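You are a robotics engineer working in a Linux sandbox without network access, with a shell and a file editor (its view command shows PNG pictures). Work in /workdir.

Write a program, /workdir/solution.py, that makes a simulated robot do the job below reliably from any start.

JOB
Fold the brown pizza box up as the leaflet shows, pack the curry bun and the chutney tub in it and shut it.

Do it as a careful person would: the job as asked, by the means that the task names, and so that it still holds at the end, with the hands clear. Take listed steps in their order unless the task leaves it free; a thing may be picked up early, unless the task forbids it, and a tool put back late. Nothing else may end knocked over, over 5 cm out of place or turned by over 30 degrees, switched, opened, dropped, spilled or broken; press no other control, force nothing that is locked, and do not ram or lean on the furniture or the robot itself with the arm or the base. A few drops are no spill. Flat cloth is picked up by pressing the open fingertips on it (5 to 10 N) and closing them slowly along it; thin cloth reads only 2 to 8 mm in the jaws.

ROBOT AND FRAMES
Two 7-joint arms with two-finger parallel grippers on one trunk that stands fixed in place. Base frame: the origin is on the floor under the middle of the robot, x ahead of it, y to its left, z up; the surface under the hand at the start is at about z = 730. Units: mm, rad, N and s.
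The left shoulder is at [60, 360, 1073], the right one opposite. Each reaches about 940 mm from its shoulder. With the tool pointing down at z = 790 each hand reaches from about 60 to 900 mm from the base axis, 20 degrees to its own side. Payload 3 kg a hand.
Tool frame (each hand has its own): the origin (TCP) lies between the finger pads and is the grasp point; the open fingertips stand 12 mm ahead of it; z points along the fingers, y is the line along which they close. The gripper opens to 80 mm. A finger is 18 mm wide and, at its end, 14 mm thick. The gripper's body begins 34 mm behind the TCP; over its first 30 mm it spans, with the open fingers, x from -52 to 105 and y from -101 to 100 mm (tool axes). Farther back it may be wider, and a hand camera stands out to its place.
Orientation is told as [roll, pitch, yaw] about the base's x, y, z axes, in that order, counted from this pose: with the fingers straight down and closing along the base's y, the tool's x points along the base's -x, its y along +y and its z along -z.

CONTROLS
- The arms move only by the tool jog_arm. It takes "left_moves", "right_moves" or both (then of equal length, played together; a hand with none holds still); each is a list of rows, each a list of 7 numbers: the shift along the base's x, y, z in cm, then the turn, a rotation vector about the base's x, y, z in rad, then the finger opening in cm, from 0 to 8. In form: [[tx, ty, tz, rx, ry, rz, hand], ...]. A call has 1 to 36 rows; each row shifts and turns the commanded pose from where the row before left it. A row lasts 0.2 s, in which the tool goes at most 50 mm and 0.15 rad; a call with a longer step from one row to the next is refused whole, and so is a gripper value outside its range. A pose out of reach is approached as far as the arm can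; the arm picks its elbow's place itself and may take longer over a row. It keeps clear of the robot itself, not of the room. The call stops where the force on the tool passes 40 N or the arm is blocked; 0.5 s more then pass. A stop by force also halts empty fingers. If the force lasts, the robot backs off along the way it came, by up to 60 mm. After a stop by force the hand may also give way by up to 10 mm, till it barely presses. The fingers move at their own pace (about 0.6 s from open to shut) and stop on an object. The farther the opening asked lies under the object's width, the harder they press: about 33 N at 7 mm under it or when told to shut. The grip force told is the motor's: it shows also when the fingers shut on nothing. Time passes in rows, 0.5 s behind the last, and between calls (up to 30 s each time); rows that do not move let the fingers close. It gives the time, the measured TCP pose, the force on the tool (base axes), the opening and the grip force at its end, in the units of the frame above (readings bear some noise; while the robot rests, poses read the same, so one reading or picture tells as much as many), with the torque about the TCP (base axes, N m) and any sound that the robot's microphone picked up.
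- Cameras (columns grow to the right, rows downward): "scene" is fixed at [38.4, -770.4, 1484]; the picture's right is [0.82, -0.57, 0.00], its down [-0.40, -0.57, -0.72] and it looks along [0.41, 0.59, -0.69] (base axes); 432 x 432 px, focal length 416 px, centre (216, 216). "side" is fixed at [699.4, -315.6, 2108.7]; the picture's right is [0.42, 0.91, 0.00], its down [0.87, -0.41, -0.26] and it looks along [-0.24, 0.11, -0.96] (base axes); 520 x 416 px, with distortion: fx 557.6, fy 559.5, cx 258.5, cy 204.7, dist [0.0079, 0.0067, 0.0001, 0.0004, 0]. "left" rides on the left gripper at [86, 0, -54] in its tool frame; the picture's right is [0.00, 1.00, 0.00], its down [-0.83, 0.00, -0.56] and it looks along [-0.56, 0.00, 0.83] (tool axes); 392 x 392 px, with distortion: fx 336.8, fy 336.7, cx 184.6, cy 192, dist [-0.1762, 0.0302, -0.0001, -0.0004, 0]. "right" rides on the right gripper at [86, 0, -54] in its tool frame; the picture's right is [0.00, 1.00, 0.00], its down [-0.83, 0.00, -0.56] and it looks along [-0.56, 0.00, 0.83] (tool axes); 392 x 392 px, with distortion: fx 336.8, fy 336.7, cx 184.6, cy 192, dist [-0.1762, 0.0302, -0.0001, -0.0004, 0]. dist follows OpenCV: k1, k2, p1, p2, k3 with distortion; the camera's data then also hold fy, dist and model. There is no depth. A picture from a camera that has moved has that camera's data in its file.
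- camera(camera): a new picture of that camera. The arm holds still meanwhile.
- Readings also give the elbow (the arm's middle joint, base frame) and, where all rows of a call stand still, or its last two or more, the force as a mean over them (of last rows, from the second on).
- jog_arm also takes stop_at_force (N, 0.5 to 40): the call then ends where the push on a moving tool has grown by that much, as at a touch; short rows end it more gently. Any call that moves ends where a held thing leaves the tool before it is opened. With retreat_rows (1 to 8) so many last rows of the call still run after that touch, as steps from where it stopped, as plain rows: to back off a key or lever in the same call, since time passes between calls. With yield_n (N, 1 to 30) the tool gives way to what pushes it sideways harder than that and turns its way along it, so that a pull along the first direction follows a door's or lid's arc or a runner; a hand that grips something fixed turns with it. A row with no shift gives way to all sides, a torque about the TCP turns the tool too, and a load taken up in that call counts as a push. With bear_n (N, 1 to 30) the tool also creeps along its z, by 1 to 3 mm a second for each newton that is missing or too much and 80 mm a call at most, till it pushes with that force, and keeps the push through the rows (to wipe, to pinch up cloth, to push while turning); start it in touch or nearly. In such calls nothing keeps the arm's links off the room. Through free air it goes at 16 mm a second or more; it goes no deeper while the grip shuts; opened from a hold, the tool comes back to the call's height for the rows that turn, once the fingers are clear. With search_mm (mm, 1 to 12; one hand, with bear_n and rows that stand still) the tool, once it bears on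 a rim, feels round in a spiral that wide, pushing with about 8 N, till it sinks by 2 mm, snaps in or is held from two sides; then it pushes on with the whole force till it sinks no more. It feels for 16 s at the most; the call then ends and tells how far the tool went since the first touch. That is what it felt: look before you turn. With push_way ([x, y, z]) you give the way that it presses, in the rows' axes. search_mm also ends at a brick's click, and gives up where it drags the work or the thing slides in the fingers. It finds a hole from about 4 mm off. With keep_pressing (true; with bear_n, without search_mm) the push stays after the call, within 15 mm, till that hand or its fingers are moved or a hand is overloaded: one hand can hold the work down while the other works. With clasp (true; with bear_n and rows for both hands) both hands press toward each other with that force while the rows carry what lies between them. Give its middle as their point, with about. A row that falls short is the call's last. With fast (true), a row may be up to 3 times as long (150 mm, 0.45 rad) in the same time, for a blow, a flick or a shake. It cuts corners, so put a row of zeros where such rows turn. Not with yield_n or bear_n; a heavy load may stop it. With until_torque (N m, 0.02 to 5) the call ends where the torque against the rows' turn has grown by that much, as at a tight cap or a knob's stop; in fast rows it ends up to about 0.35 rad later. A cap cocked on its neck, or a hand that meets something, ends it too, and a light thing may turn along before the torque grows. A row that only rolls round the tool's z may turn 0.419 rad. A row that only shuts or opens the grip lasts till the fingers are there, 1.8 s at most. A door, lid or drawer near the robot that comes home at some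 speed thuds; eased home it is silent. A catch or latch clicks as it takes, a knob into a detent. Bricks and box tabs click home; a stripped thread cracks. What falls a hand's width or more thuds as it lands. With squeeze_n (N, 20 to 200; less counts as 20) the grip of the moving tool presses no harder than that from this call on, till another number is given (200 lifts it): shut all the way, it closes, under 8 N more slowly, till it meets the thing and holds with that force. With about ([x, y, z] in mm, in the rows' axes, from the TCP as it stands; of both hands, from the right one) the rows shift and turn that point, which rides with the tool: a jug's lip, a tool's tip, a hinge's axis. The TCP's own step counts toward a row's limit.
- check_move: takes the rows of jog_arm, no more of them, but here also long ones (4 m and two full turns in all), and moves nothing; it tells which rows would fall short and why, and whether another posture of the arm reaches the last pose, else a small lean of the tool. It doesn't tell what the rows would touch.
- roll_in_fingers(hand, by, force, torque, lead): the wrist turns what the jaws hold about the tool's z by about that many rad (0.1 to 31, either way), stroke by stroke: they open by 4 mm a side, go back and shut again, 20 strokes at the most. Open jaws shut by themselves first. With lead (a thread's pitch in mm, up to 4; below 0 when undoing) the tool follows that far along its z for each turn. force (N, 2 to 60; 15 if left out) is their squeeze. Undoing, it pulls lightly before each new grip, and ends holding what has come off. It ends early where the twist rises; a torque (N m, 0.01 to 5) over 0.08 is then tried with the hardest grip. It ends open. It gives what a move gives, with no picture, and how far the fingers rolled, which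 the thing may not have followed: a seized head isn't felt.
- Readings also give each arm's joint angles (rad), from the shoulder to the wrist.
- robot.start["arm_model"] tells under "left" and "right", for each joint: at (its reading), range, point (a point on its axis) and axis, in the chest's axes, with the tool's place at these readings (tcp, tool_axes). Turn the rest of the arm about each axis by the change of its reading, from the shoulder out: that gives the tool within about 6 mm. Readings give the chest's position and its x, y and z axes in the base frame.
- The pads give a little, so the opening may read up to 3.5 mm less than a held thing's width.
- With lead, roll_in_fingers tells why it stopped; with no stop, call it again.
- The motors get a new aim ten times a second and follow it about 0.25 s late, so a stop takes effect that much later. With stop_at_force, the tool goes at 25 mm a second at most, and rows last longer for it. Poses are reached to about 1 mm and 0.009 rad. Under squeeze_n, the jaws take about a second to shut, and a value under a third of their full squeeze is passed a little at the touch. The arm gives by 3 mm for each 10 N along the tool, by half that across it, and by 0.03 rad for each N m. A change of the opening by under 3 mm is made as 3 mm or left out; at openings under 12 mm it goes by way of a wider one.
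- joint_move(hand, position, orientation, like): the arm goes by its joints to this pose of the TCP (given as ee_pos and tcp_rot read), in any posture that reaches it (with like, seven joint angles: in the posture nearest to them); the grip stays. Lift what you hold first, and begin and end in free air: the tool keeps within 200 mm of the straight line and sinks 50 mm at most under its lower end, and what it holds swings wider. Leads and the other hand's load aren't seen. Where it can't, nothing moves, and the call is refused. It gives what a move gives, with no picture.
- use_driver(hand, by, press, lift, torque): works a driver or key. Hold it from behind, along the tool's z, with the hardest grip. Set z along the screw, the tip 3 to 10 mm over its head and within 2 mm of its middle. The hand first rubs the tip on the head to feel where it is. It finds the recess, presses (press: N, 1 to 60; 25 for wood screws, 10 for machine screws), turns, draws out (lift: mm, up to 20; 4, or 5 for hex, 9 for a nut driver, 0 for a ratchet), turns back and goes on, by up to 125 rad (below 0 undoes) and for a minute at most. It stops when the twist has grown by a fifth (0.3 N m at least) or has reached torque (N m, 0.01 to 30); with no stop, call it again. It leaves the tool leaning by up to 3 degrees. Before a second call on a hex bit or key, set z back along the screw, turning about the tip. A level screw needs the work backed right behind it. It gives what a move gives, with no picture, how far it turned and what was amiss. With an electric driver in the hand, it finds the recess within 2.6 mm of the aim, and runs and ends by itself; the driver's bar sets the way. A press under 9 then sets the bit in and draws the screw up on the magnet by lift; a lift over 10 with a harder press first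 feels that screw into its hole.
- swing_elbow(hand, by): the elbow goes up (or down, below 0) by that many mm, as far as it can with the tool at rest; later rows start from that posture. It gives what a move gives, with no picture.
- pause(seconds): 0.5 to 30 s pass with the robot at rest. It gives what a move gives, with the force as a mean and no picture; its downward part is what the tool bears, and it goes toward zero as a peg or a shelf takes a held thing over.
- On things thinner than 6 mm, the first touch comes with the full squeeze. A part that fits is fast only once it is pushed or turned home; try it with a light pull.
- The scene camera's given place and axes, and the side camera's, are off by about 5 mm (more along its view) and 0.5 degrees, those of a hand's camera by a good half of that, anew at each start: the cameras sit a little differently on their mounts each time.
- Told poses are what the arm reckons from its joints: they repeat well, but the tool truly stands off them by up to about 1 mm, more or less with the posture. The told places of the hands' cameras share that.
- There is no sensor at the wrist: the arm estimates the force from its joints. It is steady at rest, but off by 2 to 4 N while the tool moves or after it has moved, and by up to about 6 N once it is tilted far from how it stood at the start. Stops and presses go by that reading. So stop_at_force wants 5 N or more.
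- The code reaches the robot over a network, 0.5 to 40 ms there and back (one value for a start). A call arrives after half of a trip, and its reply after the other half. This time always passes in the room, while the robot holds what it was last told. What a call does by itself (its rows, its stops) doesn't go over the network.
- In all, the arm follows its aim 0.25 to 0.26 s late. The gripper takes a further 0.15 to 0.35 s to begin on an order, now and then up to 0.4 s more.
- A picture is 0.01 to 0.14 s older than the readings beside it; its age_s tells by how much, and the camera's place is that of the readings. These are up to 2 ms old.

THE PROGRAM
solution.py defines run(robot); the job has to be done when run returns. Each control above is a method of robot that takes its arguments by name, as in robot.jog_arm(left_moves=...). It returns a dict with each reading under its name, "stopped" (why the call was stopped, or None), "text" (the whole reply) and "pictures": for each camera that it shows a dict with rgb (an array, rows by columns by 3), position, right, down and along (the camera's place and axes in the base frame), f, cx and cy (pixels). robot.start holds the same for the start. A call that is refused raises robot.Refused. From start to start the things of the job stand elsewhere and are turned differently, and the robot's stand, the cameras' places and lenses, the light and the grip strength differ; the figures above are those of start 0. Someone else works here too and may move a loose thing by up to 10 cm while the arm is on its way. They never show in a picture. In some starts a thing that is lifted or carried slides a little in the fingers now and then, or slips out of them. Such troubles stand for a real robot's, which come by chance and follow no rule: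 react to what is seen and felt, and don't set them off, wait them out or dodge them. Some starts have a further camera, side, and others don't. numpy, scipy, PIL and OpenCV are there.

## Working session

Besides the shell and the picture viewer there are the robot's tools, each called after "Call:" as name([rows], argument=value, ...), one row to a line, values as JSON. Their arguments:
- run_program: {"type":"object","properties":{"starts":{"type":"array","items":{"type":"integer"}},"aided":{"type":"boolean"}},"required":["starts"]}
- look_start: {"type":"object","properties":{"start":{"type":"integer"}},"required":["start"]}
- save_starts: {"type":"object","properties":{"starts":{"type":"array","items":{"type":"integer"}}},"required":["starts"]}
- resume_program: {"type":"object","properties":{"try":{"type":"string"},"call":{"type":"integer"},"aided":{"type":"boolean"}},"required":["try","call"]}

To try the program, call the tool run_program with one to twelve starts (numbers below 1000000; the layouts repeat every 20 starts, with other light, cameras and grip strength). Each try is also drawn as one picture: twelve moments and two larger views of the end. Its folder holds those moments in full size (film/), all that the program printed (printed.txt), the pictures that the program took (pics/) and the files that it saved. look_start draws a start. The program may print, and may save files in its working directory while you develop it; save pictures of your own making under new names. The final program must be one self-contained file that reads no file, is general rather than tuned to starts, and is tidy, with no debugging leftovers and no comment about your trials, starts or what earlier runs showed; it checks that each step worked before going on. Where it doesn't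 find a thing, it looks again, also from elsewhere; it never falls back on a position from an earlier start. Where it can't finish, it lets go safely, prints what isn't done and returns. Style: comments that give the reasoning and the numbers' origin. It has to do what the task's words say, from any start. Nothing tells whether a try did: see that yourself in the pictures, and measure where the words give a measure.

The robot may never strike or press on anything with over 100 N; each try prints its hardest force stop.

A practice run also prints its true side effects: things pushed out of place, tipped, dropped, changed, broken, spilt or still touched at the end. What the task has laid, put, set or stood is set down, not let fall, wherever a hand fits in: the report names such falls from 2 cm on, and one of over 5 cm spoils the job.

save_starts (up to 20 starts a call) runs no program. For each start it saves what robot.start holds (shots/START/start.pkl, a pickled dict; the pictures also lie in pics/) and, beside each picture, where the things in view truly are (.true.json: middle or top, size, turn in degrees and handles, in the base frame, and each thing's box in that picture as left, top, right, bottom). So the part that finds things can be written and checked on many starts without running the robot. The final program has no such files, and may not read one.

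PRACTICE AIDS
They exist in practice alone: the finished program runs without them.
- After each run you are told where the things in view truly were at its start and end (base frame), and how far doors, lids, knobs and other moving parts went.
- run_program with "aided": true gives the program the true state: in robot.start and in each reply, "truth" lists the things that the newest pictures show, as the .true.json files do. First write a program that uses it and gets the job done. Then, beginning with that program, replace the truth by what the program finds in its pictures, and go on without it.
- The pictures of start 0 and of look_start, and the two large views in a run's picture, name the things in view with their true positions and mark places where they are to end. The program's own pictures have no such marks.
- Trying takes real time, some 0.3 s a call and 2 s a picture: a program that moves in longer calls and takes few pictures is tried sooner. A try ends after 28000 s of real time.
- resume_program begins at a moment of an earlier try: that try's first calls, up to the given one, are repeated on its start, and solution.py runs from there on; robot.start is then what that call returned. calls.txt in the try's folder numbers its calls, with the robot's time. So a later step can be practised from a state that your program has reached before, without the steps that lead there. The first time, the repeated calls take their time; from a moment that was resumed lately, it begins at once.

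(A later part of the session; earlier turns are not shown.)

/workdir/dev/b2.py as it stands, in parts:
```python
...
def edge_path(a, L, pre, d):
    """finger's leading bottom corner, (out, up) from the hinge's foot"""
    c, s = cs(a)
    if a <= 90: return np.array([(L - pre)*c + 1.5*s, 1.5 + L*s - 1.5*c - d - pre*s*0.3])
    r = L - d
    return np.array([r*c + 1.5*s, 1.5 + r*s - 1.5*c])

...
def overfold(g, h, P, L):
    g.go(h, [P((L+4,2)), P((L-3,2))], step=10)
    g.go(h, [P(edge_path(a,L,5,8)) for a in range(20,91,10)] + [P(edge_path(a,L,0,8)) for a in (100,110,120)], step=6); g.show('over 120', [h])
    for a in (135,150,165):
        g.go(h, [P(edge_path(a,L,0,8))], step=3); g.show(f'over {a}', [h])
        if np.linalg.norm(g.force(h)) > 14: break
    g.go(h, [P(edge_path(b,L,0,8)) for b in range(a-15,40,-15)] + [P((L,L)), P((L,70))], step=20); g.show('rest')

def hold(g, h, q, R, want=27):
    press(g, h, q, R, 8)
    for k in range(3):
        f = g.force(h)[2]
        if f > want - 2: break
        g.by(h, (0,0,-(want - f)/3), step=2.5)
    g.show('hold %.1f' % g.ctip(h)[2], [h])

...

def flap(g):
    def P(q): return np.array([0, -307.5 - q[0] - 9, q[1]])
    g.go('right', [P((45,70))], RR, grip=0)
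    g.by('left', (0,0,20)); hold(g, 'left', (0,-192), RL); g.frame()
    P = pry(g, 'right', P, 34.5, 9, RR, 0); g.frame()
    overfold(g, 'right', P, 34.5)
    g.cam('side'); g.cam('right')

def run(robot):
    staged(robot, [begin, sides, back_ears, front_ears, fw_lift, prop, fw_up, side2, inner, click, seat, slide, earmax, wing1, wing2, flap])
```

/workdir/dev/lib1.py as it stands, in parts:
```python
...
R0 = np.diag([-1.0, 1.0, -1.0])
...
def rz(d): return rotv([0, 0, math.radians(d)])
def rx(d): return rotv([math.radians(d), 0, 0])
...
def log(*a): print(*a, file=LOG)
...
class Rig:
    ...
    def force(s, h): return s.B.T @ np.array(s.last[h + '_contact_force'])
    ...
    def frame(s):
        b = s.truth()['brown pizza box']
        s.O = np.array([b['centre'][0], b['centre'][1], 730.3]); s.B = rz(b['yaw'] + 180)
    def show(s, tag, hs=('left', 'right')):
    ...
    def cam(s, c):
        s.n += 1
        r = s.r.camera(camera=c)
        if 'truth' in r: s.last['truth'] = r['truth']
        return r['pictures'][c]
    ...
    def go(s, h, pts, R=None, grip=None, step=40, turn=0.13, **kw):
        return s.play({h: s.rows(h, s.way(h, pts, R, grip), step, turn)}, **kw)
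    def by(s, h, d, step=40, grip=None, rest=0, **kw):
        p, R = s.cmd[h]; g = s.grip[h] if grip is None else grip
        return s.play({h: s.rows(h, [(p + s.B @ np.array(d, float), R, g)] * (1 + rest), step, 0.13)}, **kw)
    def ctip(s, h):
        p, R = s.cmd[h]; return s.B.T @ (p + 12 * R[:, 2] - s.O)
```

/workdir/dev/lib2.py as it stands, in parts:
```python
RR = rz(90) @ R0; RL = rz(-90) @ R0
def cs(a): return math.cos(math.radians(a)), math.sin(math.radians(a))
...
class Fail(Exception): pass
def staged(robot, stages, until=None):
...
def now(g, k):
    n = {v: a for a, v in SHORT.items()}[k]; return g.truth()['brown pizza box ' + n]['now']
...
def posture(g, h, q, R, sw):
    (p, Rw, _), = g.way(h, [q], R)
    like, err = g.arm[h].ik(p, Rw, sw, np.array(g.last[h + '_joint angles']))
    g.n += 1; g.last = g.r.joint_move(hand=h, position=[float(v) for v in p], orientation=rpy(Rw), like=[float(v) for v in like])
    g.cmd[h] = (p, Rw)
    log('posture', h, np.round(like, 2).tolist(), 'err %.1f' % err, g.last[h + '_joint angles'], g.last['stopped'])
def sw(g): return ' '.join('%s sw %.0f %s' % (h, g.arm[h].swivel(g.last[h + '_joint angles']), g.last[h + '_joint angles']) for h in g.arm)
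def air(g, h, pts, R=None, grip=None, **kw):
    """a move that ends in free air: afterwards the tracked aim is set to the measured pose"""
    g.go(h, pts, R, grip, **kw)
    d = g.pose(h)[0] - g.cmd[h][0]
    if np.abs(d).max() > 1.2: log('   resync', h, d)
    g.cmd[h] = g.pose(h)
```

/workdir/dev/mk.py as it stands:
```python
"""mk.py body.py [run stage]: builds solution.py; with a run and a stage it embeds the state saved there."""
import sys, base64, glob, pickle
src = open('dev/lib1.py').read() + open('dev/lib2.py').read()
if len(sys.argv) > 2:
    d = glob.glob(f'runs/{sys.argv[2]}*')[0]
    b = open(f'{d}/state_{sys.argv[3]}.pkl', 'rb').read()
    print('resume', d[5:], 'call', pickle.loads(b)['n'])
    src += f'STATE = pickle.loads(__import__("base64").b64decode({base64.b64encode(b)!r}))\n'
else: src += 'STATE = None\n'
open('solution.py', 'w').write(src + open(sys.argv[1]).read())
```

```bash
cd /workdir; ./lg
```

```text
/workdir/runs/033_start4
[122] hold -7.3: R[  -0.3 -298.3    2.5] F[-3.7 -5.  26.1] Ls=88 Rs=89 Rfe=90 Lbe=99 Rbe=75 fw=89 wt=81 iw=98
left sw 44 [0.443, 1.124, 0.867, 1.293, -0.864, 1.115, -0.192] right sw 50 [1.63, -0.97, -2.077, 2.536, -1.587, 0.812, -0.682]
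[128] bite -1.1: L[ -74.9 -187.1    1.7] F[-15.7   6.6   6.9] box[ 4.  -0.9  0.7] -1/0
[129] lift: L[ -58.7 -186.2   22.5] F[-0.6  0.4 -0.8] box[10.  -0.8  1.7] -1/0
[130] rest f 1.1 lag 1.0: box[ 9.  -0.8  1.7] -1/0
[131] bite -1.1: L[ -72.1 -186.6    1.4] F[-12.6   6.9   7.4] box[ 9.  -0.8  1.7] -1/0
[132] lift: L[ -57.4 -185.9   21.6] F[-1.   0.3 -0.3] box[14.  -0.8  1.7] -2/0 Rw=9
[133] rest f 1.1 lag 1.2: box[13.  -0.8  1.7] -2/0
[134] bite -1.1: L[ -70.2 -186.4    1.5] F[-9.6  4.   4.8] box[13.  -0.8  1.7] -2/0
[135] lift: L[ -61.3 -186.1   21.3] F[-9.3 -0.6 -1.7] box[14.  -0.8  1.7] -2/0 Rw=43
[136] rest f 9.5 lag 4.2: box[14.  -0.8  1.7] -2/0 Rw=17
[138] over 120: L[ -33.1 -186.2   26.9] F[-5.2  1.1  1.7] Rw=115
[139] over 135: L[ -27.3 -186.    23.5] F[-5.7  0.5  1.4] Rw=130
[140] over 150: L[ -22.2 -186.1   18.2] F[-5.8  1.4  2.5] Rw=146
[141] over 165: L[ -18.9 -186.5   13.6] F[-4.1  1.9  2.9] Rw=158
[142] rest: L[ -76.  -185.7   71.7] F[-0.5 -0.3 -0.7] R[  -0.2 -296.8    2.6] F[ 6.5 -1.4 23.5] Rw=80
-- saved wing1 142
   resync left [1.7 1.3 1.4]
[147] hold -11.1: L[  -0.1 -165.1    2.4] F[-7.2 11.8 25.6]
[153] bite -0.1: R[  72.8 -280.     2.6] F[14.1 -2.5  2.4] box[ 1.1 -0.9  1.7] -1/0
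[154] lift: R[  58.  -278.6   23.1] F[-0.2 -0.4  0. ] box[ 1.1 -1.9  1.7] -1/0
[155] rest f 0.4 lag 0.8: box[ 1.1 -1.9  1.7] -1/0
[156] bite -0.1: R[  70.5 -279.5    1.9] F[13.4 -1.   0.7] box[ 1.1 -1.9  1.7] -1/0
[157] lift: R[  57.2 -278.8   22.6] F[ 0.  -0.3 -0.3] box[ 1.1 -1.9  1.7] -1/0 Lw=6
[158] rest f 0.4 lag 1.1: box[ 1.1 -1.9  1.7] -1/0
[159] bite -0.1: R[  69.4 -278.8    1.9] F[13.8 -1.2  0.6] box[ 1.2 -2.9  1.7] -2/0
[160] lift: R[  59.6 -278.9   23.9] F[ 8.8 -0.2 -1.4] box[ 1.2 -2.9  1.7] -2/0 Lw=46
[161] rest f 8.9 lag 2.9: box[ 1.2 -2.9  1.7] -2/0 Lw=18
[163] over 120: R[  31.4 -279.2   28. ] F[ 7.3  0.  -0.7] Lw=119
[164] over 135: R[  26.3 -279.    25.1] F[ 5.9 -1.1  1. ] Lw=131
[165] over 150: R[  22.7 -279.3   21.6] F[ 7.1 -0.6  4.2] Lw=140
[166] over 165: R[  20.5 -279.    18.2] F[ 7.1 -1.9 12.7] Lw=148
[167] rest: L[   2.9 -164.9    2.6] F[-7.9  1.7 24.1] R[  74.9 -278.5   72.9] F[-0.6  0.1  0.1] Lw=77
-- saved wing2 167
[174] hold -12.5: L[   1.3 -193.2    2.8] F[-6.8  7.2 26.2] box[1.  0.1 0.7] 1/0
[177] bite 0.1: R[   0.4 -350.8    0. ] F[ -2.8 -19.6   6.4]
[178] lift: R[   0.2 -333.3   21.7] F[-0.2 -0.8 -1.4]
[179] rest f 1.6 lag 0.6:
[180] bite 0.1: R[   0.4 -350.5    0.1] F[ -1.4 -23.    6.4]
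[181] lift: R[   0.1 -332.1   21.3] F[-0.9 -0.4 -0.8] box[1.9 1.1 1.7] 0/0
[182] rest f 1.2 lag 0.5: box[1.9 1.1 1.7] 0/0
[183] bite 0.1: R[   0.5 -349.9    0.1] F[ -1.7 -24.8   6.5] box[1.9 1.1 1.7] 0/0
[184] lift: R[   0.4 -331.9   21.6] F[ 0.2  0.4 -0.5] box[1.9 1.1 1.7] 0/0
[185] rest f 0.7 lag 1.0: box[1.9 1.1 1.7] 0/0
FAIL flap pry
```

```bash
cd /workdir; python3 - <<'E'
s=open('dev/b2.py').read()
i=s.index('def flap'); j=s.index('def run')
s=s[:i]+'''def flap0(g):
    g.go('right', [(0,-361,70)], RR, grip=0)
    g.by('left', (0,0,20)); hold(g, 'left', (0,-192), RL); g.frame()

def flap(g):
    def P(q): return np.array([0, -307.5 - q[0] - 9, q[1]])
    h = 'right'; L = 34.5; pre = 9
    def bite():
        air(g, h, [P((L+7,8))], RR, grip=0, step=30)
        g.go(h, [P((L+6,0.8)), P((L-3.5,0.8)), P((L-3.5,-2.5)), P((L-pre,-2.5))], step=3); g.show('bite', [h])
    bite()
    for a in (4,8,12,16,20,25):
        g.go(h, [P(edge_path(a,L,pre,2.5))]); g.show(f'a {a} {g.ctip(h)[1:]} fl {now(g,"fl")}', [h])
    g.go(h, [P((L+6,25))]); g.show('rest', []); log(now(g,'fl'))
    bite()
    g.go(h, [P(edge_path(a,L,pre,2.5)) for a in (35,)]); g.show(f'fast fl {now(g,"fl")}', [h])
    g.go(h, [P((L+6,25))]); g.show('rest', []); log(now(g,'fl'))
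    g.go(h, [P((L+60,30))]); g.go('left', [(0,-192,70),(0,-100,70)]); g.cam('left'); g.cam('right')

'''+s[j:].replace('wing2, flap','wing2, flap0, flap')
open('dev/b2.py','w').write(s)
E
python3 dev/mk.py dev/b2.py 033 wing2
```

```text
resume 033_start4 call 167
```

Call:
resume_program(try="033_start4", call=167, aided=true)

```text
start 4: the program ran to its end; ended at 337 s after 24 calls; force stops 0; side effects: none; picture: runs/034_start4/film.png
truly, at the start (base frame, mm): brown pizza box middle [441.0, -192.0, 731.0], turned 177.0 degrees; curry bun middle [603.0, 105.0, 757.0], turned 141.0 degrees; brown pizza box inside top [441.0, -194.0, 733.0], turned 177.0 degrees; chutney tub middle [672.0, 191.0, 756.0], turned 141.0 degrees; serving board middle [628.0, 136.0, 736.0], turned 141.0 degrees; pizza box leaflet middle [787.0, -308.0, 863.0], turned -98.0 degrees; brown pizza box left back ear middle [543.0, -310.0, 731.0], turned to 0.0 degrees (shut 90.0, open 0.0); brown pizza box left lid wing middle [528.0, -421.0, 731.0], turned to 0.0 degrees (shut 90.0, open 0.0); brown pizza box back wall middle [435.0, -305.0, 731.0], turned to -0.0 degrees (shut 90.0, open 0.0); brown pizza box lid middle [430.0, -413.0, 731.0], turned to 0.0 degrees (shut 90.0, open 0.0); brown pizza box left side middle [549.0, -198.0, 731.0], turned to 0.0 degrees (shut 90.0, open 0.0); brown pizza box inner wall middle [449.0, -30.0, 731.0], turned to 0.0 degrees (shut 90.0, open 0.0); brown pizza box left front ear middle [554.0, -82.0, 731.0], turned to -0.0 degrees (shut 90.0, open 0.0); brown pizza box wall top middle [448.0, -54.0, 731.0], turned to -0.0 degrees (shut 90.0, open 0.0); teal t-shirt middle [571.0, 490.0, 752.0], its own corners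 (two of the hem, then the upper outer ends) [[521.0, 467.0, 733.0], [576.0, 496.0, 732.0], [604.0, 428.0, 731.0], [528.0, 605.0, 731.0]], the middle of its top edge [617.0, 525.0, 732.0], 22% lying open; brown pizza box lid flap middle [424.0, -517.0, 731.0], turned to 0.0 degrees (shut 90.0, open 0.0)
truly, at the end (base frame, mm): brown pizza box middle [469.0, -121.0, 732.0], turned 176.0 degrees; curry bun middle [603.0, 105.0, 757.0], turned 141.0 degrees; brown pizza box inside top [469.0, -123.0, 733.0], turned 176.0 degrees; chutney tub middle [672.0, 191.0, 756.0], turned 141.0 degrees; brown pizza box back wall middle [460.0, -234.0, 732.0], turned to -0.1 degrees (shut 90.0, open 0.0); brown pizza box right back ear middle [399.0, -210.0, 754.0], turned to 75.2 degrees (shut 90.0, open 0.0); brown pizza box left back ear middle [525.0, -210.0, 754.0], turned to 99.0 degrees (shut 90.0, open 0.0); brown pizza box lid flap middle [444.0, -445.0, 732.0], turned to 0.9 degrees (shut 90.0, open 0.0); brown pizza box lid middle [452.0, -342.0, 731.0], turned to 0.1 degrees (shut 90.0, open 0.0); brown pizza box right side middle [382.0, -114.0, 753.0], turned to 88.5 degrees (shut 90.0, open 0.0); brown pizza box left side middle [556.0, -128.0, 753.0], turned to 88.5 degrees (shut 90.0, open 0.0); brown pizza box right lid wing middle [367.0, -338.0, 748.0], turned to 80.3 degrees (shut 90.0, open 0.0); brown pizza box left lid wing middle [537.0, -351.0, 748.0], turned to 77.4 degrees (shut 90.0, open 0.0); brown pizza box wall top middle [476.0, -33.0, 775.0], turned to 81.0 degrees (shut 90.0, open 0.0); brown pizza box inner wall middle [476.0, -37.0, 754.0], turned to 97.9 degrees (shut 90.0, open 0.0); brown pizza box front wall middle [476.0, -30.0, 753.0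], turned to 89.4 degrees (shut 90.0, open 0.0)
truly, parts that move: brown pizza box left back ear turns from 90 (shut) to 0 (open) degrees: 0 at the start, 0 to 99.2 on the way, 99 at the end; brown pizza box left lid wing turns from 90 (shut) to 0 (open) degrees: 0 at the start, 0 to 147.6 on the way, 77.4 at the end; brown pizza box back wall turns from 90 (shut) to 0 (open) degrees: -0 at the start, -0.2 to -0 on the way, -0.1 at the end; brown pizza box lid turns from 90 (shut) to 0 (open) degrees: 0 at the start, 0 to 0.2 on the way, 0.1 at the end; brown pizza box left side turns from 90 (shut) to 0 (open) degrees: 0 at the start, 0 to 88.5 on the way, 88.5 at the end; brown pizza box inner wall turns from 90 (shut) to 0 (open) degrees: 0 at the start, 0 to 98 on the way, 97.9 at the end; brown pizza box left front ear turns from 90 (shut) to 0 (open) degrees: -0 at the start, -0 to 89.7 on the way, 89.7 at the end; brown pizza box wall top turns from 90 (shut) to 0 (open) degrees: -0 at the start, -0 to 81 on the way, 81 at the end
```

```bash
cd /workdir; ./lg
```

```text
/workdir/runs/034_start4
[174] hold -12.7: L[   1.8 -193.3    2.7] F[-7.6  7.8 26.6] box[1.  0.1 0.7] 1/0
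-- saved flap0 174
[176] bite: R[   0.3 -350.9    0. ] F[ -5.  -20.8   9.9]
[177] a 4 [-342.    -0.3] fl 0.0: R[   0.5 -350.8    0. ] F[ -3.2 -19.8   3.9]
[178] a 8 [-342.     1.9] fl 1.3: R[   0.8 -350.4    0.9] F[  1.1 -19.1  -0.5] fl=1
[179] a 12 [-341.8    4.1] fl 4.5: R[   0.5 -350.3    2.8] F[  0.9 -19.3  -1.6] fl=4
[180] a 16 [-341.4    6.3] fl 5.7: R[   0.5 -350.     5.2] F[  0.1 -19.1  -0.7] fl=6
[181] a 20 [-341.     8.5] fl 1.0: R[   0.1 -340.9    8.2] F[ 0.2 -1.1 -0.5] fl=1
[182] a 25 [-340.2   11.1] fl 1.0: R[   0.4 -340.4   10.6] F[ 0.5 -0.5 -0.6]
[183] rest:
1.0
[185] bite: R[   0.4 -350.4    0.1] F[ -0.1 -20.5   9.1]
[186] fast fl 0.9: R[  -0.  -337.5   15.6] F[-1.5 -0.1 -0.1]
[187] rest:
0.9
-- saved flap 191
```

```bash
cd /workdir; python3 - <<'E'
s=open('dev/b2.py').read()
i=s.index('def flap0'); j=s.index('def run')
s=s[:i]+'''def flap(g):
    h = 'right'; L = 34.5; pre = 7; G = 16
    def P(q): return np.array([0, -307.5 - q[0] + G/2, q[1] + 0.3])
    R = rx(2) @ R0
    g.go(h, [(0,-345,70)], RR, grip=G); g.go(h, [(0,-345,70)], R); g.frame(); log(sw(g))
    air(g, h, [P((L+7,8))], R, step=30)
    g.go(h, [P((L+6,-2))], step=2.5); g.show('touch', [h])
    g.go(h, [P((L+6,0.8)), P((L-3.5,0.8)), P((L-3.5,-2.5)), P((L-pre,-2.5))], step=3); g.show('bite')
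    for a in (8,16,24,32,40,48):
        g.go(h, [P(edge_path(a,L,pre,2.5))]); g.show(f'a {a} {g.ctip(h)[1:]} fl {now(g,"fl")}')
    g.go(h, [P((L+6,25)), P((L+16,60))]); g.show('rest', []); log(now(g,'fl'))
    if now(g,'fl') < 8: raise Fail('flap')
    def P(q): return np.array([0, -307.5 - q[0] - 9, q[1]])
    g.go(h, [P((L+16,60))], RR, grip=0); air(g, h, [P((L+6,8))]); g.frame()
    overfold(g, h, P, L)

'''+s[j:].replace('wing2, flap0, flap','wing2, flap')
open('dev/b2.py','w').write(s)
E
python3 dev/mk.py dev/b2.py 033 wing2
```

```text
resume 033_start4 call 167
```

Call:
resume_program(try="033_start4", call=167, aided=true)

```text
start 4: the program ran to its end; ended at 328 s after 12 calls; force stops 0; side effects: bun box lid is still touched; picture: runs/035_start4/film.png
truly, at the start (base frame, mm): brown pizza box middle [441.0, -192.0, 731.0], turned 177.0 degrees; curry bun middle [603.0, 105.0, 757.0], turned 141.0 degrees; brown pizza box inside top [441.0, -194.0, 733.0], turned 177.0 degrees; chutney tub middle [672.0, 191.0, 756.0], turned 141.0 degrees; serving board middle [628.0, 136.0, 736.0], turned 141.0 degrees; pizza box leaflet middle [787.0, -308.0, 863.0], turned -98.0 degrees; brown pizza box left back ear middle [543.0, -310.0, 731.0], turned to 0.0 degrees (shut 90.0, open 0.0); brown pizza box left lid wing middle [528.0, -421.0, 731.0], turned to 0.0 degrees (shut 90.0, open 0.0); brown pizza box back wall middle [435.0, -305.0, 731.0], turned to -0.0 degrees (shut 90.0, open 0.0); brown pizza box lid middle [430.0, -413.0, 731.0], turned to 0.0 degrees (shut 90.0, open 0.0); brown pizza box left side middle [549.0, -198.0, 731.0], turned to 0.0 degrees (shut 90.0, open 0.0); brown pizza box inner wall middle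 [449.0, -30.0, 731.0], turned to 0.0 degrees (shut 90.0, open 0.0); brown pizza box left front ear middle [554.0, -82.0, 731.0], turned to -0.0 degrees (shut 90.0, open 0.0); brown pizza box wall top middle [448.0, -54.0, 731.0], turned to -0.0 degrees (shut 90.0, open 0.0); teal t-shirt middle [571.0, 490.0, 752.0], its own corners (two of the hem, then the upper outer ends) [[521.0, 467.0, 733.0], [576.0, 496.0, 732.0], [604.0, 428.0, 731.0], [528.0, 605.0, 731.0]], the middle of its top edge [617.0, 525.0, 732.0], 22% lying open; brown pizza box lid flap middle [424.0, -517.0, 731.0], turned to 0.0 degrees (shut 90.0, open 0.0)
truly, at the end (base frame, mm): brown pizza box middle [468.0, -121.0, 732.0], turned 176.0 degrees; curry bun middle [603.0, 105.0, 757.0], turned 141.0 degrees; brown pizza box inside top [468.0, -123.0, 733.0], turned 176.0 degrees; chutney tub middle [672.0, 191.0, 756.0], turned 141.0 degrees; brown pizza box back wall middle [459.0, -234.0, 731.0], turned to -0.2 degrees (shut 90.0, open 0.0); brown pizza box lid middle [451.0, -342.0, 731.0], turned to 0.2 degrees (shut 90.0, open 0.0); brown pizza box lid flap middle [443.0, -445.0, 731.0], turned to 0.0 degrees (shut 90.0, open 0.0); brown pizza box right back ear middle [397.0, -210.0, 753.0], turned to 75.2 degrees (shut 90.0, open 0.0); brown pizza box left back ear middle [524.0, -210.0, 754.0], turned to 99.0 degrees (shut 90.0, open 0.0); brown pizza box left lid wing middle [536.0, -351.0, 748.0], turned to 77.4 degrees (shut 90.0, open 0.0); brown pizza box right lid wing middle [366.0, -338.0, 748.0], turned to 80.3 degrees (shut 90.0, open 0.0); brown pizza box left side middle [555.0, -128.0, 753.0], turned to 88.5 degrees (shut 90.0, open 0.0); brown pizza box right side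 middle [381.0, -114.0, 753.0], turned to 88.5 degrees (shut 90.0, open 0.0); pizza box leaflet middle [787.0, -308.0, 863.0], turned -98.0 degrees
truly, parts that move: brown pizza box left back ear turns from 90 (shut) to 0 (open) degrees: 0 at the start, 0 to 99.1 on the way, 99 at the end; brown pizza box left lid wing turns from 90 (shut) to 0 (open) degrees: 0 at the start, 0 to 77.4 on the way, 77.4 at the end; brown pizza box back wall turns from 90 (shut) to 0 (open) degrees: -0 at the start, -0.2 to -0 on the way, -0.2 at the end; brown pizza box lid turns from 90 (shut) to 0 (open) degrees: 0 at the start, 0 to 0.2 on the way, 0.2 at the end; brown pizza box left side turns from 90 (shut) to 0 (open) degrees: 0 at the start, 0 to 88.5 on the way, 88.5 at the end; brown pizza box inner wall turns from 90 (shut) to 0 (open) degrees: 0 at the start, 0 to 0 on the way, 0 at the end; brown pizza box left front ear turns from 90 (shut) to 0 (open) degrees: -0 at the start, -0 to -0 on the way, -0 at the end; brown pizza box wall top turns from 90 (shut) to 0 (open) degrees: -0 at the start, -0 to -0 on the way, -0 at the end
```

```bash
cd /workdir; ./lg
```

```text
/workdir/runs/035_start4
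left sw 45 [0.56, 1.325, 0.792, 1.084, -0.909, 1.054, -0.271] right sw 37 [1.391, -0.677, -1.908, 2.632, -1.213, 0.654, 0.625]
   resync right [-1.5  0.5  0.2]
[171] touch: R[   0.3 -340.9    2.3] F[-1.6 -2.7 11.3]
[172] bite: L[   3.6 -164.1    2.5] F[-7.4  3.6 23.7] R[   1.1 -332.7    2.2] F[ -0.8 -15.8  12.2] box[0.9 1.1 1.7] 1/0
[173] a 8 [-326.9    2.3] fl 0.2: L[   3.7 -163.9    2.5] F[-7.5  4.2 24.2] R[   0.7 -331.8    2.7] F[ -1.3 -12.    0.7] box[0.9 1.1 1.7] 1/0
[174] a 16 [-326.3    6.8] fl 0.0: L[   3.8 -163.9    2.5] F[-7.2  3.6 23.5] R[   0.4 -326.8    7.3] F[-0.1 -0.3 -0.7] box[0.9 1.1 1.7] 1/0
[175] a 24 [-325.2   11.1] fl 0.0: L[   3.8 -164.     2.5] F[-7.   3.  23.2] R[   0.4 -325.7   11.6] F[ 0.3 -0.7 -0.8] box[0.9 1.1 1.7] 1/0
[176] a 32 [-323.6   15.2] fl 0.0: L[   3.8 -164.     2.5] F[-7.6  3.3 23.6] R[   0.2 -324.2   15.5] F[ 0.3 -0.8 -1.2] box[0.9 1.1 1.7] 1/0
[177] a 40 [-321.5   19. ] fl 0.0: L[   3.8 -164.     2.5] F[-7.1  3.7 23.4] R[   0.2 -322.1   19.7] F[ 0.  -1.3 -1.3] box[0.9 1.1 1.7] 1/0
[178] a 48 [-319.    22.4] fl 0.0: L[   3.8 -164.     2.5] F[-7.3  3.7 24. ] R[   0.4 -319.4   23. ] F[ 0.9 -1.4 -0.6] box[0.9 1.1 1.7] 1/0
[179] rest: box[0.9 1.1 1.7] 1/0
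0.0
FAIL flap flap
```

```bash
cd /workdir; python3 - <<'E'
s=open('dev/b2.py').read()
i=s.index('def flap'); j=s.index('def run')
s=s[:i]+'''def flap0(g):
    g.go('right', [(0,-361,70)], RR, grip=0)
    g.by('left', (0,0,20)); hold(g, 'left', (0,-185), RL); g.frame()

def flap(g):
    h = 'right'; L = 34.5; pre = 8
    for name, R, G, off in (('outer', R0, 0, (0,-14,0)), ('yaw60', rz(60) @ rx(2.5) @ R0, 80, rz(60) @ np.array([-9,39.5,2.3]) + [-20,0,0])):
        def P(q): return np.array([0, -307.5 - q[0], q[1]]) + off
        g.go(h, [P((L+20,50))], grip=G); g.go(h, [P((L+20,50))], R); g.frame()
        air(g, h, [P((L+7,8))], R, step=30)
        g.go(h, [P((L+6,-2))], step=2.5); g.show('touch ' + name, [h])
        g.go(h, [P((L+6,0.8)), P((L-3.5,0.8)), P((L-3.5,-2.5)), P((L-pre,-2.5))], step=3); g.show('bite', [h])
        for a in (12,20,28,36,48):
            g.go(h, [P(edge_path(a,L,pre,2.5))]); g.show(f'a {a} {g.ctip(h)[1:]} fl {now(g,"fl")}', [h])
            if np.linalg.norm(g.force(h)) < 3: break
        g.go(h, [P((L+6,25)), P((L+16,60))]); g.show('rest', []); log(now(g,'fl'))
        if now(g,'fl') > 8: break
    else: raise Fail('flap')
    def P(q): return np.array([0, -307.5 - q[0] - 9, q[1]])
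    g.go(h, [P((L+16,60))], RR, grip=0); air(g, h, [P((L+6,8))]); g.frame()
    overfold(g, h, P, L)

'''+s[j:].replace('wing2, flap','wing2, flap0, flap')
open('dev/b2.py','w').write(s)
E
python3 dev/mk.py dev/b2.py 033 wing2
```

```text
resume 033_start4 call 167
```

Call:
resume_program(try="033_start4", call=167, aided=true)

```text
start 4: the program ran to its end; ended at 340 s after 21 calls; force stops 1, the hardest at 40 N; side effects: bun box lid is still touched; picture: runs/036_start4/film.png
truly, at the start (base frame, mm): brown pizza box middle [441.0, -192.0, 731.0], turned 177.0 degrees; curry bun middle [603.0, 105.0, 757.0], turned 141.0 degrees; brown pizza box inside top [441.0, -194.0, 733.0], turned 177.0 degrees; chutney tub middle [672.0, 191.0, 756.0], turned 141.0 degrees; serving board middle [628.0, 136.0, 736.0], turned 141.0 degrees; pizza box leaflet middle [787.0, -308.0, 863.0], turned -98.0 degrees; brown pizza box left back ear middle [543.0, -310.0, 731.0], turned to 0.0 degrees (shut 90.0, open 0.0); brown pizza box left lid wing middle [528.0, -421.0, 731.0], turned to 0.0 degrees (shut 90.0, open 0.0); brown pizza box back wall middle [435.0, -305.0, 731.0], turned to -0.0 degrees (shut 90.0, open 0.0); brown pizza box lid middle [430.0, -413.0, 731.0], turned to 0.0 degrees (shut 90.0, open 0.0); brown pizza box left side middle [549.0, -198.0, 731.0], turned to 0.0 degrees (shut 90.0, open 0.0); brown pizza box inner wall middle [449.0, -30.0, 731.0], turned to 0.0 degrees (shut 90.0, open 0.0); brown pizza box left front ear middle [554.0, -82.0, 731.0], turned to -0.0 degrees (shut 90.0, open 0.0); brown pizza box wall top middle [448.0, -54.0, 731.0], turned to -0.0 degrees (shut 90.0, open 0.0); teal t-shirt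 middle [571.0, 490.0, 752.0], its own corners (two of the hem, then the upper outer ends) [[521.0, 467.0, 733.0], [576.0, 496.0, 732.0], [604.0, 428.0, 731.0], [528.0, 605.0, 731.0]], the middle of its top edge [617.0, 525.0, 732.0], 22% lying open; brown pizza box lid flap middle [424.0, -517.0, 731.0], turned to 0.0 degrees (shut 90.0, open 0.0)
truly, at the end (base frame, mm): brown pizza box middle [471.0, -106.0, 732.0], turned 175.0 degrees; curry bun middle [603.0, 105.0, 757.0], turned 141.0 degrees; brown pizza box inside top [471.0, -108.0, 733.0], turned 175.0 degrees; chutney tub middle [672.0, 191.0, 756.0], turned 141.0 degrees; brown pizza box lid middle [454.0, -326.0, 731.0], turned to 0.0 degrees (shut 90.0, open 0.0); brown pizza box right lid wing middle [369.0, -323.0, 748.0], turned to 80.3 degrees (shut 90.0, open 0.0); brown pizza box left lid wing middle [539.0, -336.0, 748.0], turned to 77.4 degrees (shut 90.0, open 0.0); brown pizza box back wall middle [462.0, -219.0, 732.0], turned to -0.0 degrees (shut 90.0, open 0.0); brown pizza box lid flap middle [445.0, -430.0, 732.0], turned to 1.2 degrees (shut 90.0, open 0.0); brown pizza box right back ear middle [400.0, -195.0, 753.0], turned to 75.2 degrees (shut 90.0, open 0.0); brown pizza box left back ear middle [527.0, -195.0, 754.0], turned to 99.0 degrees (shut 90.0, open 0.0); brown pizza box right side middle [384.0, -99.0, 753.0], turned to 88.5 degrees (shut 90.0, open 0.0); brown pizza box left side middle [558.0, -113.0, 753.0], turned to 88.5 degrees (shut 90.0, open 0.0); pizza box leaflet middle [787.0, -308.0, 863.0], turned -98.0 degrees
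truly, parts that move: brown pizza box left back ear turns from 90 (shut) to 0 (open) degrees: 0 at the start, 0 to 99.1 on the way, 99 at the end; brown pizza box left lid wing turns from 90 (shut) to 0 (open) degrees: 0 at the start, 0 to 77.4 on the way, 77.4 at the end; brown pizza box back wall turns from 90 (shut) to 0 (open) degrees: -0 at the start, -0.1 to -0 on the way, -0 at the end; brown pizza box lid turns from 90 (shut) to 0 (open) degrees: 0 at the start, 0 to 0.5 on the way, 0 at the end; brown pizza box left side turns from 90 (shut) to 0 (open) degrees: 0 at the start, 0 to 88.5 on the way, 88.5 at the end; brown pizza box inner wall turns from 90 (shut) to 0 (open) degrees: 0 at the start, 0 to 0 on the way, 0 at the end; brown pizza box left front ear turns from 90 (shut) to 0 (open) degrees: -0 at the start, -0 to -0 on the way, -0 at the end; brown pizza box wall top turns from 90 (shut) to 0 (open) degrees: -0 at the start, -0 to -0 on the way, -0 at the end
```

```bash
cd /workdir; ./lg
```

```text
/workdir/runs/036_start4
[174] hold -11.8: L[   1.5 -186.2    2.8] F[-7.7  7.1 25.9] box[2.  0.2 0.7] 1/0
-- saved flap0 174
!! stop stopped in row 5 (right hand): the force on the tool passed its limit at 40 N (the reading
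[178] touch outer: R[   1.1 -363.3    0. ] F[-1.2 -1.9  4.8] STOP stopped in row 5 (right hand): the force on the tool passed its limit 
[179] bite: R[  -0.5 -351.3    0.1] F[ -3.7 -11.7  10.1] box[-0.3  5.   0.7] 0/0
[180] a 12 [-347.7    4.2] fl 2.3: R[  -0.4 -346.7    3.3] F[-0.9 -1.7 -2.2] box[-0.7 10.   0.7] 0/0 fl=2
[181] rest: box[-0.7 10.   0.7] 0/0
1.1
   resync right [-0.2  1.5 -0.1]
[185] touch yaw60: R[ -59.2 -335.8    2.1] F[-2.8 -0.8  5.4]
[186] bite: R[ -58.5 -324.8    1.8] F[-2.4 -7.1  5.5] box[0.6 5.1 0.7] 0/0 fl=0
[187] a 12 [-321.8    6.5] fl 2.5: R[ -58.8 -322.1    5.4] F[-0.2 -1.4 -1.8] box[1.5 7.1 0.7] -1/0 fl=2
[188] rest: box[1.5 7.1 0.7] -1/0 fl=1
1.2
FAIL flap flap
```

```bash
cd /workdir; python3 - <<'E'
s=open('dev/b2.py').read()
s=s.replace("""        g.go(h, [P((L+6,-2))], step=2.5); g.show('touch ' + name, [h])
""","""        g.go(h, [P((L+7,2.5))], step=3); g.go(h, [P((L+7,-1.5))], step=0.8); g.show('touch ' + name, [h])
        if g.last['stopped']: raise Fail('stop')
""").replace("g.go(h, [P((L+6,0.8)), P((L-3.5,0.8)), P((L-3.5,-2.5)), P((L-pre,-2.5))], step=3); g.show('bite', [h])\n        for a in (12","g.go(h, [P((L+7,0.8)), P((L-3.5,0.8)), P((L-3.5,-2.5)), P((L-pre,-2.5))], step=2); g.show('bite', [h])\n        for a in (12")
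open('dev/b2.py','w').write(s)
E
python3 dev/mk.py dev/b2.py 036 flap0
```

```text
resume 036_start4 call 174
```

Call:
resume_program(try="036_start4", call=174, aided=true)

```text
start 4: the program ran to its end; ended at 350 s after 20 calls; force stops 0; side effects: bun box lid is still touched; picture: runs/037_start4/film.png
truly, at the start (base frame, mm): brown pizza box middle [441.0, -192.0, 731.0], turned 177.0 degrees; curry bun middle [603.0, 105.0, 757.0], turned 141.0 degrees; brown pizza box inside top [441.0, -194.0, 733.0], turned 177.0 degrees; chutney tub middle [672.0, 191.0, 756.0], turned 141.0 degrees; serving board middle [628.0, 136.0, 736.0], turned 141.0 degrees; pizza box leaflet middle [787.0, -308.0, 863.0], turned -98.0 degrees; brown pizza box left back ear middle [543.0, -310.0, 731.0], turned to 0.0 degrees (shut 90.0, open 0.0); brown pizza box left lid wing middle [528.0, -421.0, 731.0], turned to 0.0 degrees (shut 90.0, open 0.0); brown pizza box back wall middle [435.0, -305.0, 731.0], turned to -0.0 degrees (shut 90.0, open 0.0); brown pizza box lid middle [430.0, -413.0, 731.0], turned to 0.0 degrees (shut 90.0, open 0.0); brown pizza box left side middle [549.0, -198.0, 731.0], turned to 0.0 degrees (shut 90.0, open 0.0); brown pizza box inner wall middle [449.0, -30.0, 731.0], turned to 0.0 degrees (shut 90.0, open 0.0); brown pizza box left front ear middle [554.0, -82.0, 731.0], turned to -0.0 degrees (shut 90.0, open 0.0); brown pizza box wall top middle [448.0, -54.0, 731.0], turned to -0.0 degrees (shut 90.0, open 0.0); teal t-shirt middle [571.0, 490.0, 752.0], its own corners (two of the hem, then the upper outer ends) [[521.0, 467.0, 733.0], [576.0, 496.0, 732.0], [604.0, 428.0, 731.0], [528.0, 605.0,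 731.0]], the middle of its top edge [617.0, 525.0, 732.0], 22% lying open; brown pizza box lid flap middle [424.0, -517.0, 731.0], turned to 0.0 degrees (shut 90.0, open 0.0)
truly, at the end (base frame, mm): brown pizza box middle [469.0, -122.0, 732.0], turned 176.0 degrees; curry bun middle [603.0, 105.0, 757.0], turned 141.0 degrees; brown pizza box inside top [469.0, -124.0, 733.0], turned 176.0 degrees; chutney tub middle [672.0, 191.0, 756.0], turned 141.0 degrees; brown pizza box lid middle [452.0, -342.0, 731.0], turned to 0.1 degrees (shut 90.0, open 0.0); brown pizza box back wall middle [461.0, -235.0, 731.0], turned to -0.1 degrees (shut 90.0, open 0.0); brown pizza box lid flap middle [446.0, -431.0, 748.0], turned to 81.2 degrees (shut 90.0, open 0.0); brown pizza box right lid wing middle [368.0, -339.0, 748.0], turned to 80.3 degrees (shut 90.0, open 0.0); brown pizza box left lid wing middle [538.0, -352.0, 748.0], turned to 77.4 degrees (shut 90.0, open 0.0); brown pizza box right back ear middle [399.0, -211.0, 753.0], turned to 75.2 degrees (shut 90.0, open 0.0); brown pizza box left back ear middle [525.0, -211.0, 754.0], turned to 99.0 degrees (shut 90.0, open 0.0); brown pizza box right side middle [382.0, -115.0, 753.0], turned to 88.5 degrees (shut 90.0, open 0.0); brown pizza box left side middle [556.0, -128.0, 753.0], turned to 88.5 degrees (shut 90.0, open 0.0); pizza box leaflet middle [787.0, -308.0, 863.0], turned -98.0 degrees
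truly, parts that move: brown pizza box left back ear turns from 90 (shut) to 0 (open) degrees: 0 at the start, 0 to 99.1 on the way, 99 at the end; brown pizza box left lid wing turns from 90 (shut) to 0 (open) degrees: 0 at the start, 0 to 77.4 on the way, 77.4 at the end; brown pizza box back wall turns from 90 (shut) to 0 (open) degrees: -0 at the start, -0.1 to -0 on the way, -0.1 at the end; brown pizza box lid turns from 90 (shut) to 0 (open) degrees: 0 at the start, 0 to 0.2 on the way, 0.1 at the end; brown pizza box left side turns from 90 (shut) to 0 (open) degrees: 0 at the start, 0 to 88.5 on the way, 88.5 at the end; brown pizza box inner wall turns from 90 (shut) to 0 (open) degrees: 0 at the start, 0 to 0 on the way, 0 at the end; brown pizza box left front ear turns from 90 (shut) to 0 (open) degrees: -0 at the start, -0 to -0 on the way, -0 at the end; brown pizza box wall top turns from 90 (shut) to 0 (open) degrees: -0 at the start, -0 to -0 on the way, -0 at the end
```

```bash
cd /workdir; ./lg
```

```text
/workdir/runs/037_start4
   resync right [-1.6 -0.2  0.8]
[179] touch outer: R[   1.  -363.3    0. ] F[-1.4 -2.4  4.3]
[180] bite: R[   0.8 -355.     0.1] F[ -1.4 -16.6   8. ]
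[181] a 12 [-347.7    4.2] fl 5.7: R[   0.8 -354.5    3.7] F[  1.2 -14.7  -1.6] fl=6
[182] a 20 [-346.9    8.6] fl 13.7: R[   0.6 -353.5    8.3] F[  0.5 -13.1  -2. ] fl=14
[183] a 28 [-345.6   12.7] fl 21.2: R[   1.  -352.1   12.5] F[ -1.2 -14.3  -0.4] fl=21
[184] a 36 [-343.8   16.7] fl 30.6: R[   1.  -349.8   17.6] F[ -0.5 -13.3   1.7] fl=31
[185] a 48 [-340.3   21.9] fl 42.4: R[   1.3 -345.8   23.5] F[  0.5 -11.6   2.9] fl=42
[186] rest: fl=16
16.1
[190] over 120: R[   0.3 -307.1   26. ] F[-0.3 -4.1  1.2] fl=113
[191] over 135: R[   0.3 -300.8   22.6] F[-0.  -4.   2.4] fl=129
[192] over 150: R[  -0.2 -295.8   17.3] F[-0.5 -3.2  2.5] fl=145
[193] over 165: R[  -0.2 -292.4   11.7] F[-0.5 -2.5  2.6] fl=160
[194] rest: L[  -2.9 -186.8    2.7] F[-5.3  4.5 24.5] R[  -0.2 -351.7   71. ] F[-0.1 -0.4 -0.8] fl=81
-- saved flap 194
```

```bash
cd /workdir; python3 - <<'E'
s=open('dev/b2.py').read()
j=s.index('def run')
s=s[:j]+'''def ear2(g):
    g.go('left', [(0,-185,70),(0,55,70)], RL); hold(g, 'left', (0,55), RL, 18); g.frame()
    g.go('right', [(0,-300,90)], RR, grip=0); posture(g, 'right', (0,-150,100), RR, 55)
    air(g, 'right', [(-56,-112,70), (-56,-112,20)], RR, grip=0)
    g.go('right', [(-56,-90,20),(-52,-70,20),(-55,-57,20),(-64,-55,20)], step=8); g.show('ear', ['right'])
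    g.go('right', [(-52,-57,20),(-52,-75,20),(-56,-112,20),(-56,-112,70)], step=15); g.show('ear rest')

def lid1(g):
    g.frame(); h = 'right'; H = np.array([0,-91.6,1.5])
    def W(th, flex):
        F = H + rx(-th) @ np.array([0,-216,0]); R = rx(9 - th + flex)
        return (F + R @ np.array([0,0,14]), R @ R0)
    q, R = W(0,0)
    g.go(h, [q + [0,0,60]], RR, grip=40); air(g, h, [q + [0,0,50]], R); g.go(h, [q], R, step=15)
    g.by(h, (0,0,0), grip=0, rest=4, squeeze_n=25); g.show('pinch %.1f' % g.last['right_opening'], [h]); g.cam(h)
    for a in ((5,10,15,20),(26,33,40),(47,54,60,65)):
        g.go(h, [W(t, t*0.5) for t in a], step=25); g.show(f'lift {a[-1]}', [h])
    g.go(h, [W(t, t*0.5*(t-28)/37) for t in (58,50,42,35,28)], step=25); g.show('back', [h])
    g.by(h, (0,0,0), grip=50, rest=2); g.by(h, g.B.T @ g.cmd[h][1][:,2] * -50); g.show('free', [h])

def push_path(a, r=160):
    """a: 0..90 back wall rising, 90..180 lid coming down"""
    if a <= 90:
        c, s = cs(a); p = np.array([0, -91.6 - (43+r)*c - 1.5*s, 1.5 + (43+r)*s - 1.5*c]); t = 20
    else:
        c, s = cs(a-90); p = np.array([0, -91.6 + r*s - 1.5*c, 44.5 + r*c + 1.5*s]); t = max(0, 20 - (a-90)/2)
    return (p + rx(t) @ np.array([0,-9,0]), rx(t) @ RR)

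def lid2(g):
    g.frame(); h = 'right'; a = now(g,'bw') + now(g,'lid')
    q, R = push_path(a)
    g.go(h, [q + [0,-50,70]], R, grip=0); air(g, h, [q + [0,-40,0]], R)
    g.go(h, [push_path(t) for t in np.linspace(a+3,90,9)], step=25); g.show('90', [h])
    for t in (100,110,120):
        g.go(h, [push_path(t)], step=25); g.show(f'{t}', [h])
    g.go('left', [(0,55,60),(0,150,70)], RL); g.show('left off')

def lid3(g):
    g.frame(); h = 'right'
    for t in (130,140,150,157,163,168,172,176,180):
        g.go(h, [push_path(t)], step=10); g.show(f'{t}', [h])
    g.cam('left')
    g.by(h, (0,0,60), step=10); g.show('off'); g.cam('left')

def run(robot):
    staged(robot, [flap, ear2, lid1, lid2, lid3])
'''
open('dev/b2.py','w').write(s)
E
python3 dev/mk.py dev/b2.py 037 flap
```

```text
resume 037_start4 call 194
```

Call:
resume_program(try="037_start4", call=194, aided=true)

```text
start 4: the program ran to its end; ended at 404 s after 38 calls; force stops 0; side effects: bun box is still touched; picture: runs/038_start4/film.png
truly, at the start (base frame, mm): brown pizza box middle [441.0, -192.0, 731.0], turned 177.0 degrees; curry bun middle [603.0, 105.0, 757.0], turned 141.0 degrees; brown pizza box inside top [441.0, -194.0, 733.0], turned 177.0 degrees; chutney tub middle [672.0, 191.0, 756.0], turned 141.0 degrees; serving board middle [628.0, 136.0, 736.0], turned 141.0 degrees; pizza box leaflet middle [787.0, -308.0, 863.0], turned -98.0 degrees; brown pizza box left back ear middle [543.0, -310.0, 731.0], turned to 0.0 degrees (shut 90.0, open 0.0); brown pizza box left lid wing middle [528.0, -421.0, 731.0], turned to 0.0 degrees (shut 90.0, open 0.0); brown pizza box back wall middle [435.0, -305.0, 731.0], turned to -0.0 degrees (shut 90.0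, open 0.0); brown pizza box lid middle [430.0, -413.0, 731.0], turned to 0.0 degrees (shut 90.0, open 0.0); brown pizza box left side middle [549.0, -198.0, 731.0], turned to 0.0 degrees (shut 90.0, open 0.0); brown pizza box inner wall middle [449.0, -30.0, 731.0], turned to 0.0 degrees (shut 90.0, open 0.0); brown pizza box left front ear middle [554.0, -82.0, 731.0], turned to -0.0 degrees (shut 90.0, open 0.0); brown pizza box wall top middle [448.0, -54.0, 731.0], turned to -0.0 degrees (shut 90.0, open 0.0); teal t-shirt middle [571.0, 490.0, 752.0], its own corners (two of the hem, then the upper outer ends) [[521.0, 467.0, 733.0], [576.0, 496.0, 732.0], [604.0, 428.0, 731.0], [528.0, 605.0, 731.0]], the middle of its top edge [617.0, 525.0, 732.0], 22% lying open; brown pizza box lid flap middle [424.0, -517.0, 731.0], turned to 0.0 degrees (shut 90.0, open 0.0)
truly, at the end (base frame, mm): brown pizza box middle [470.0, -120.0, 731.0], turned 176.0 degrees; curry bun middle [603.0, 105.0, 757.0], turned 141.0 degrees; brown pizza box inside top [470.0, -121.0, 733.0], turned 176.0 degrees; chutney tub middle [672.0, 191.0, 756.0], turned 141.0 degrees; brown pizza box inner wall middle [476.0, -35.0, 754.0], turned to 97.9 degrees (shut 90.0, open 0.0); brown pizza box front wall middle [477.0, -28.0, 753.0], turned to 89.4 degrees (shut 90.0, open 0.0); brown pizza box wall top middle [476.0, -31.0, 775.0], turned to 81.1 degrees (shut 90.0, open 0.0); brown pizza box left side middle [557.0, -126.0, 753.0], turned to 88.5 degrees (shut 90.0, open 0.0); brown pizza box right side middle [383.0, -113.0, 753.0], turned to 88.5 degrees (shut 90.0, open 0.0); brown pizza box left back ear middle [527.0, -208.0, 753.0], turned to 98.9 degrees (shut 90.0, open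 0.0); brown pizza box right back ear middle [401.0, -205.0, 753.0], turned to 85.5 degrees (shut 90.0, open 0.0); brown pizza box back wall middle [462.0, -228.0, 744.0], turned to 36.9 degrees (shut 90.0, open 0.0); brown pizza box lid flap middle [453.0, -359.0, 892.0], turned to 81.6 degrees (shut 90.0, open 0.0); brown pizza box right lid wing middle [372.0, -292.0, 832.0], turned to 80.3 degrees (shut 90.0, open 0.0); brown pizza box lid middle [456.0, -307.0, 818.0], turned to 7.5 degrees (shut 90.0, open 0.0); brown pizza box left lid wing middle [542.0, -304.0, 832.0], turned to 77.3 degrees (shut 90.0, open 0.0)
truly, parts that move: brown pizza box left back ear turns from 90 (shut) to 0 (open) degrees: 0 at the start, 0 to 98.9 on the way, 98.9 at the end; brown pizza box left lid wing turns from 90 (shut) to 0 (open) degrees: 0 at the start, 0 to 77.4 on the way, 77.3 at the end; brown pizza box back wall turns from 90 (shut) to 0 (open) degrees: -0 at the start, -0.1 to 90.6 on the way, 36.9 at the end; brown pizza box lid turns from 90 (shut) to 0 (open) degrees: 0 at the start, -1.3 to 22.4 on the way, 7.5 at the end; brown pizza box left side turns from 90 (shut) to 0 (open) degrees: 0 at the start, 0 to 88.5 on the way, 88.5 at the end; brown pizza box inner wall turns from 90 (shut) to 0 (open) degrees: 0 at the start, 0 to 97.9 on the way, 97.9 at the end; brown pizza box left front ear turns from 90 (shut) to 0 (open) degrees: -0 at the start, -0 to -0 on the way, -0 at the end; brown pizza box wall top turns from 90 (shut) to 0 (open) degrees: -0 at the start, -0 to 81.1 on the way, 81.1 at the end
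```

```bash
cd /workdir; ./lg; ./pv 2 500
```

```text
/workdir/runs/038_start4
[197] hold -5.0: L[ 0.7 55.4  2.7] F[-3.9  6.4 19.6]
posture right [1.77, -0.97, -1.72, 2.58, -1.33, 1.0, -0.41] err 0.0 [1.775, -0.934, -1.726, 2.581, -1.311, 0.967, -0.419] None
[201] ear: R[-63.  -54.5  20. ] F[ 0.7 -0.3  0.2] Rbe=168
[202] ear rest: L[ 1.  53.6  2.9] F[-1.   4.  18.6] R[ -55.9 -112.5   69.4] F[ 0.5 -0.1 -0.7] Rbe=86
-- saved ear2 202
[206] pinch 2.6: R[   0.3 -310.    16. ] F[ 0.9 -3.   0.7]
[208] lift 20: R[   0.2 -294.7   89.1] F[-1.7 -1.1 -1.9] bw=12 lid=10 fl=69
[209] lift 40: R[   0.2 -254.4  155.4] F[ 0.4  1.6 -2.7] bw=30 lid=12 fl=58
[210] lift 65: R[  -0.2 -177.6  211.3] F[ 0.9  0.6 -4. ] box[ 0.1 -2.   1.7] -1/0 bw=56 lid=11 fl=46
[211] back: R[   0.6 -278.   118.1] F[ 1.2 -0.1  0. ] bw=26 lid=2 fl=80
[213] free: R[   0.6 -262.2  164.5] F[ 0.7 -0.2 -0.6] bw=16 lid=-1
-- saved lid1 213
[216] 90: R[   0.1 -101.3  201.9] F[ 1.7 -1.2 -0.1] box[0.8 3.1 0.7] 0/0 bw=80 lid=11
[217] 100: R[  0.1 -74.4 199.7] F[-0.8 -2.3 -0.5] box[0.8 3.1 0.7] 0/0 bw=88
[218] 110: R[  0.1 -47.2 193.6] F[ 0.3 -0.9  0.9] box[0.8 3.1 0.7] 0/0 bw=91 lid=18
!! short right row 2 (row 2: the arm would meet the other arm; short by 13.0 mm and 0.035 rad)
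[219] 120: R[  0.8 -36.3 189.1] F[  0.2 -12.    4.4] box[0.8 3.1 0.7] 0/0 lid=22 | the left wrist leant on something, up to 11 N
!! short left row 1 (row 1: the arm would meet the other arm; short by 28.0 mm and 0.0 rad)
[220] left off: L[ 1.7 56.2  2.9] F[-1.2 -2.7 10.2] R[  0.8 -36.4 188.8] F[  0.1 -10.    3.6] box[0.8 3.1 0.7] 0/0 | the left wrist leant on something, up to 11 N
-- saved lid2 220
!! short right row 1 (row 1: the arm would meet the other arm; short by 9.0 mm and 0.017 rad)
[221] 130: R[  0.  -39.4 188.8] F[  0.2 -10.    3.7] | the left wrist leant on something, up to 9 N
!! short right row 1 (row 1: the arm would meet the other arm; short by 9.0 mm and 0.017 rad)
[222] 140: R[  0.  -39.4 188.8] F[ 0.1 -9.8  3.6] | the left wrist leant on something, up to 9 N
!! short right row 1 (row 1: the arm would meet the other arm; short by 9.0 mm and 0.017 rad)
[223] 150: R[  0.  -39.4 188.8] F[ 0.2 -9.8  3.6] | the left wrist leant on something, up to 9 N
!! short right row 1 (row 1: the arm would meet the other arm; short by 10.0 mm and 0.017 rad)
[224] 157: R[  0.  -39.4 188.8] F[ 0.2 -9.7  3.5] | the left wrist leant on something, up to 9 N
!! short right row 1 (row 1: the arm would meet the other arm; short by 10.0 mm and 0.017 rad)
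[225] 163: R[  0.  -39.3 188.8] F[ 0.1 -9.7  3.6] | the left wrist leant on something, up to 9 N
!! short right row 1 (row 1: the arm would meet the other arm; short by 10.0 mm and 0.0 rad)
[226] 168: R[  0.  -39.3 188.8] F[ 0.2 -9.7  3.5] | the left wrist leant on something, up to 9 N
!! short right row 1 (row 1: the arm would meet the other arm; short by 10.0 mm and 0.0 rad)
[227] 172: R[ -0.1 -39.3 188.8] F[ 0.2 -9.7  3.5] | the left wrist leant on something, up to 9 N
!! short right row 1 (row 1: the arm would meet the other arm; short by 10.0 mm and 0.0 rad)
[228] 176: R[ -0.1 -39.3 188.8] F[ 0.2 -9.6  3.5] | the left wrist leant on something, up to 9 N
!! short right row 1 (row 1: the arm would meet the other arm; short by 10.0 mm and 0.0 rad)
[229] 180: R[ -0.1 -39.3 188.8] F[ 0.2 -9.6  3.5] | the left wrist leant on something, up to 9 N
[231] off: L[ 0.6 53.1  2.9] F[0.4 3.4 9.7] R[ -0.3 -36.6 248.1] F[ 0.6 -0.4 -0.7] lid=8 fl=82 | the left wrist leant on something, up to 9 N
-- saved lid3 232
['284_left.png', '286_left.png']
```

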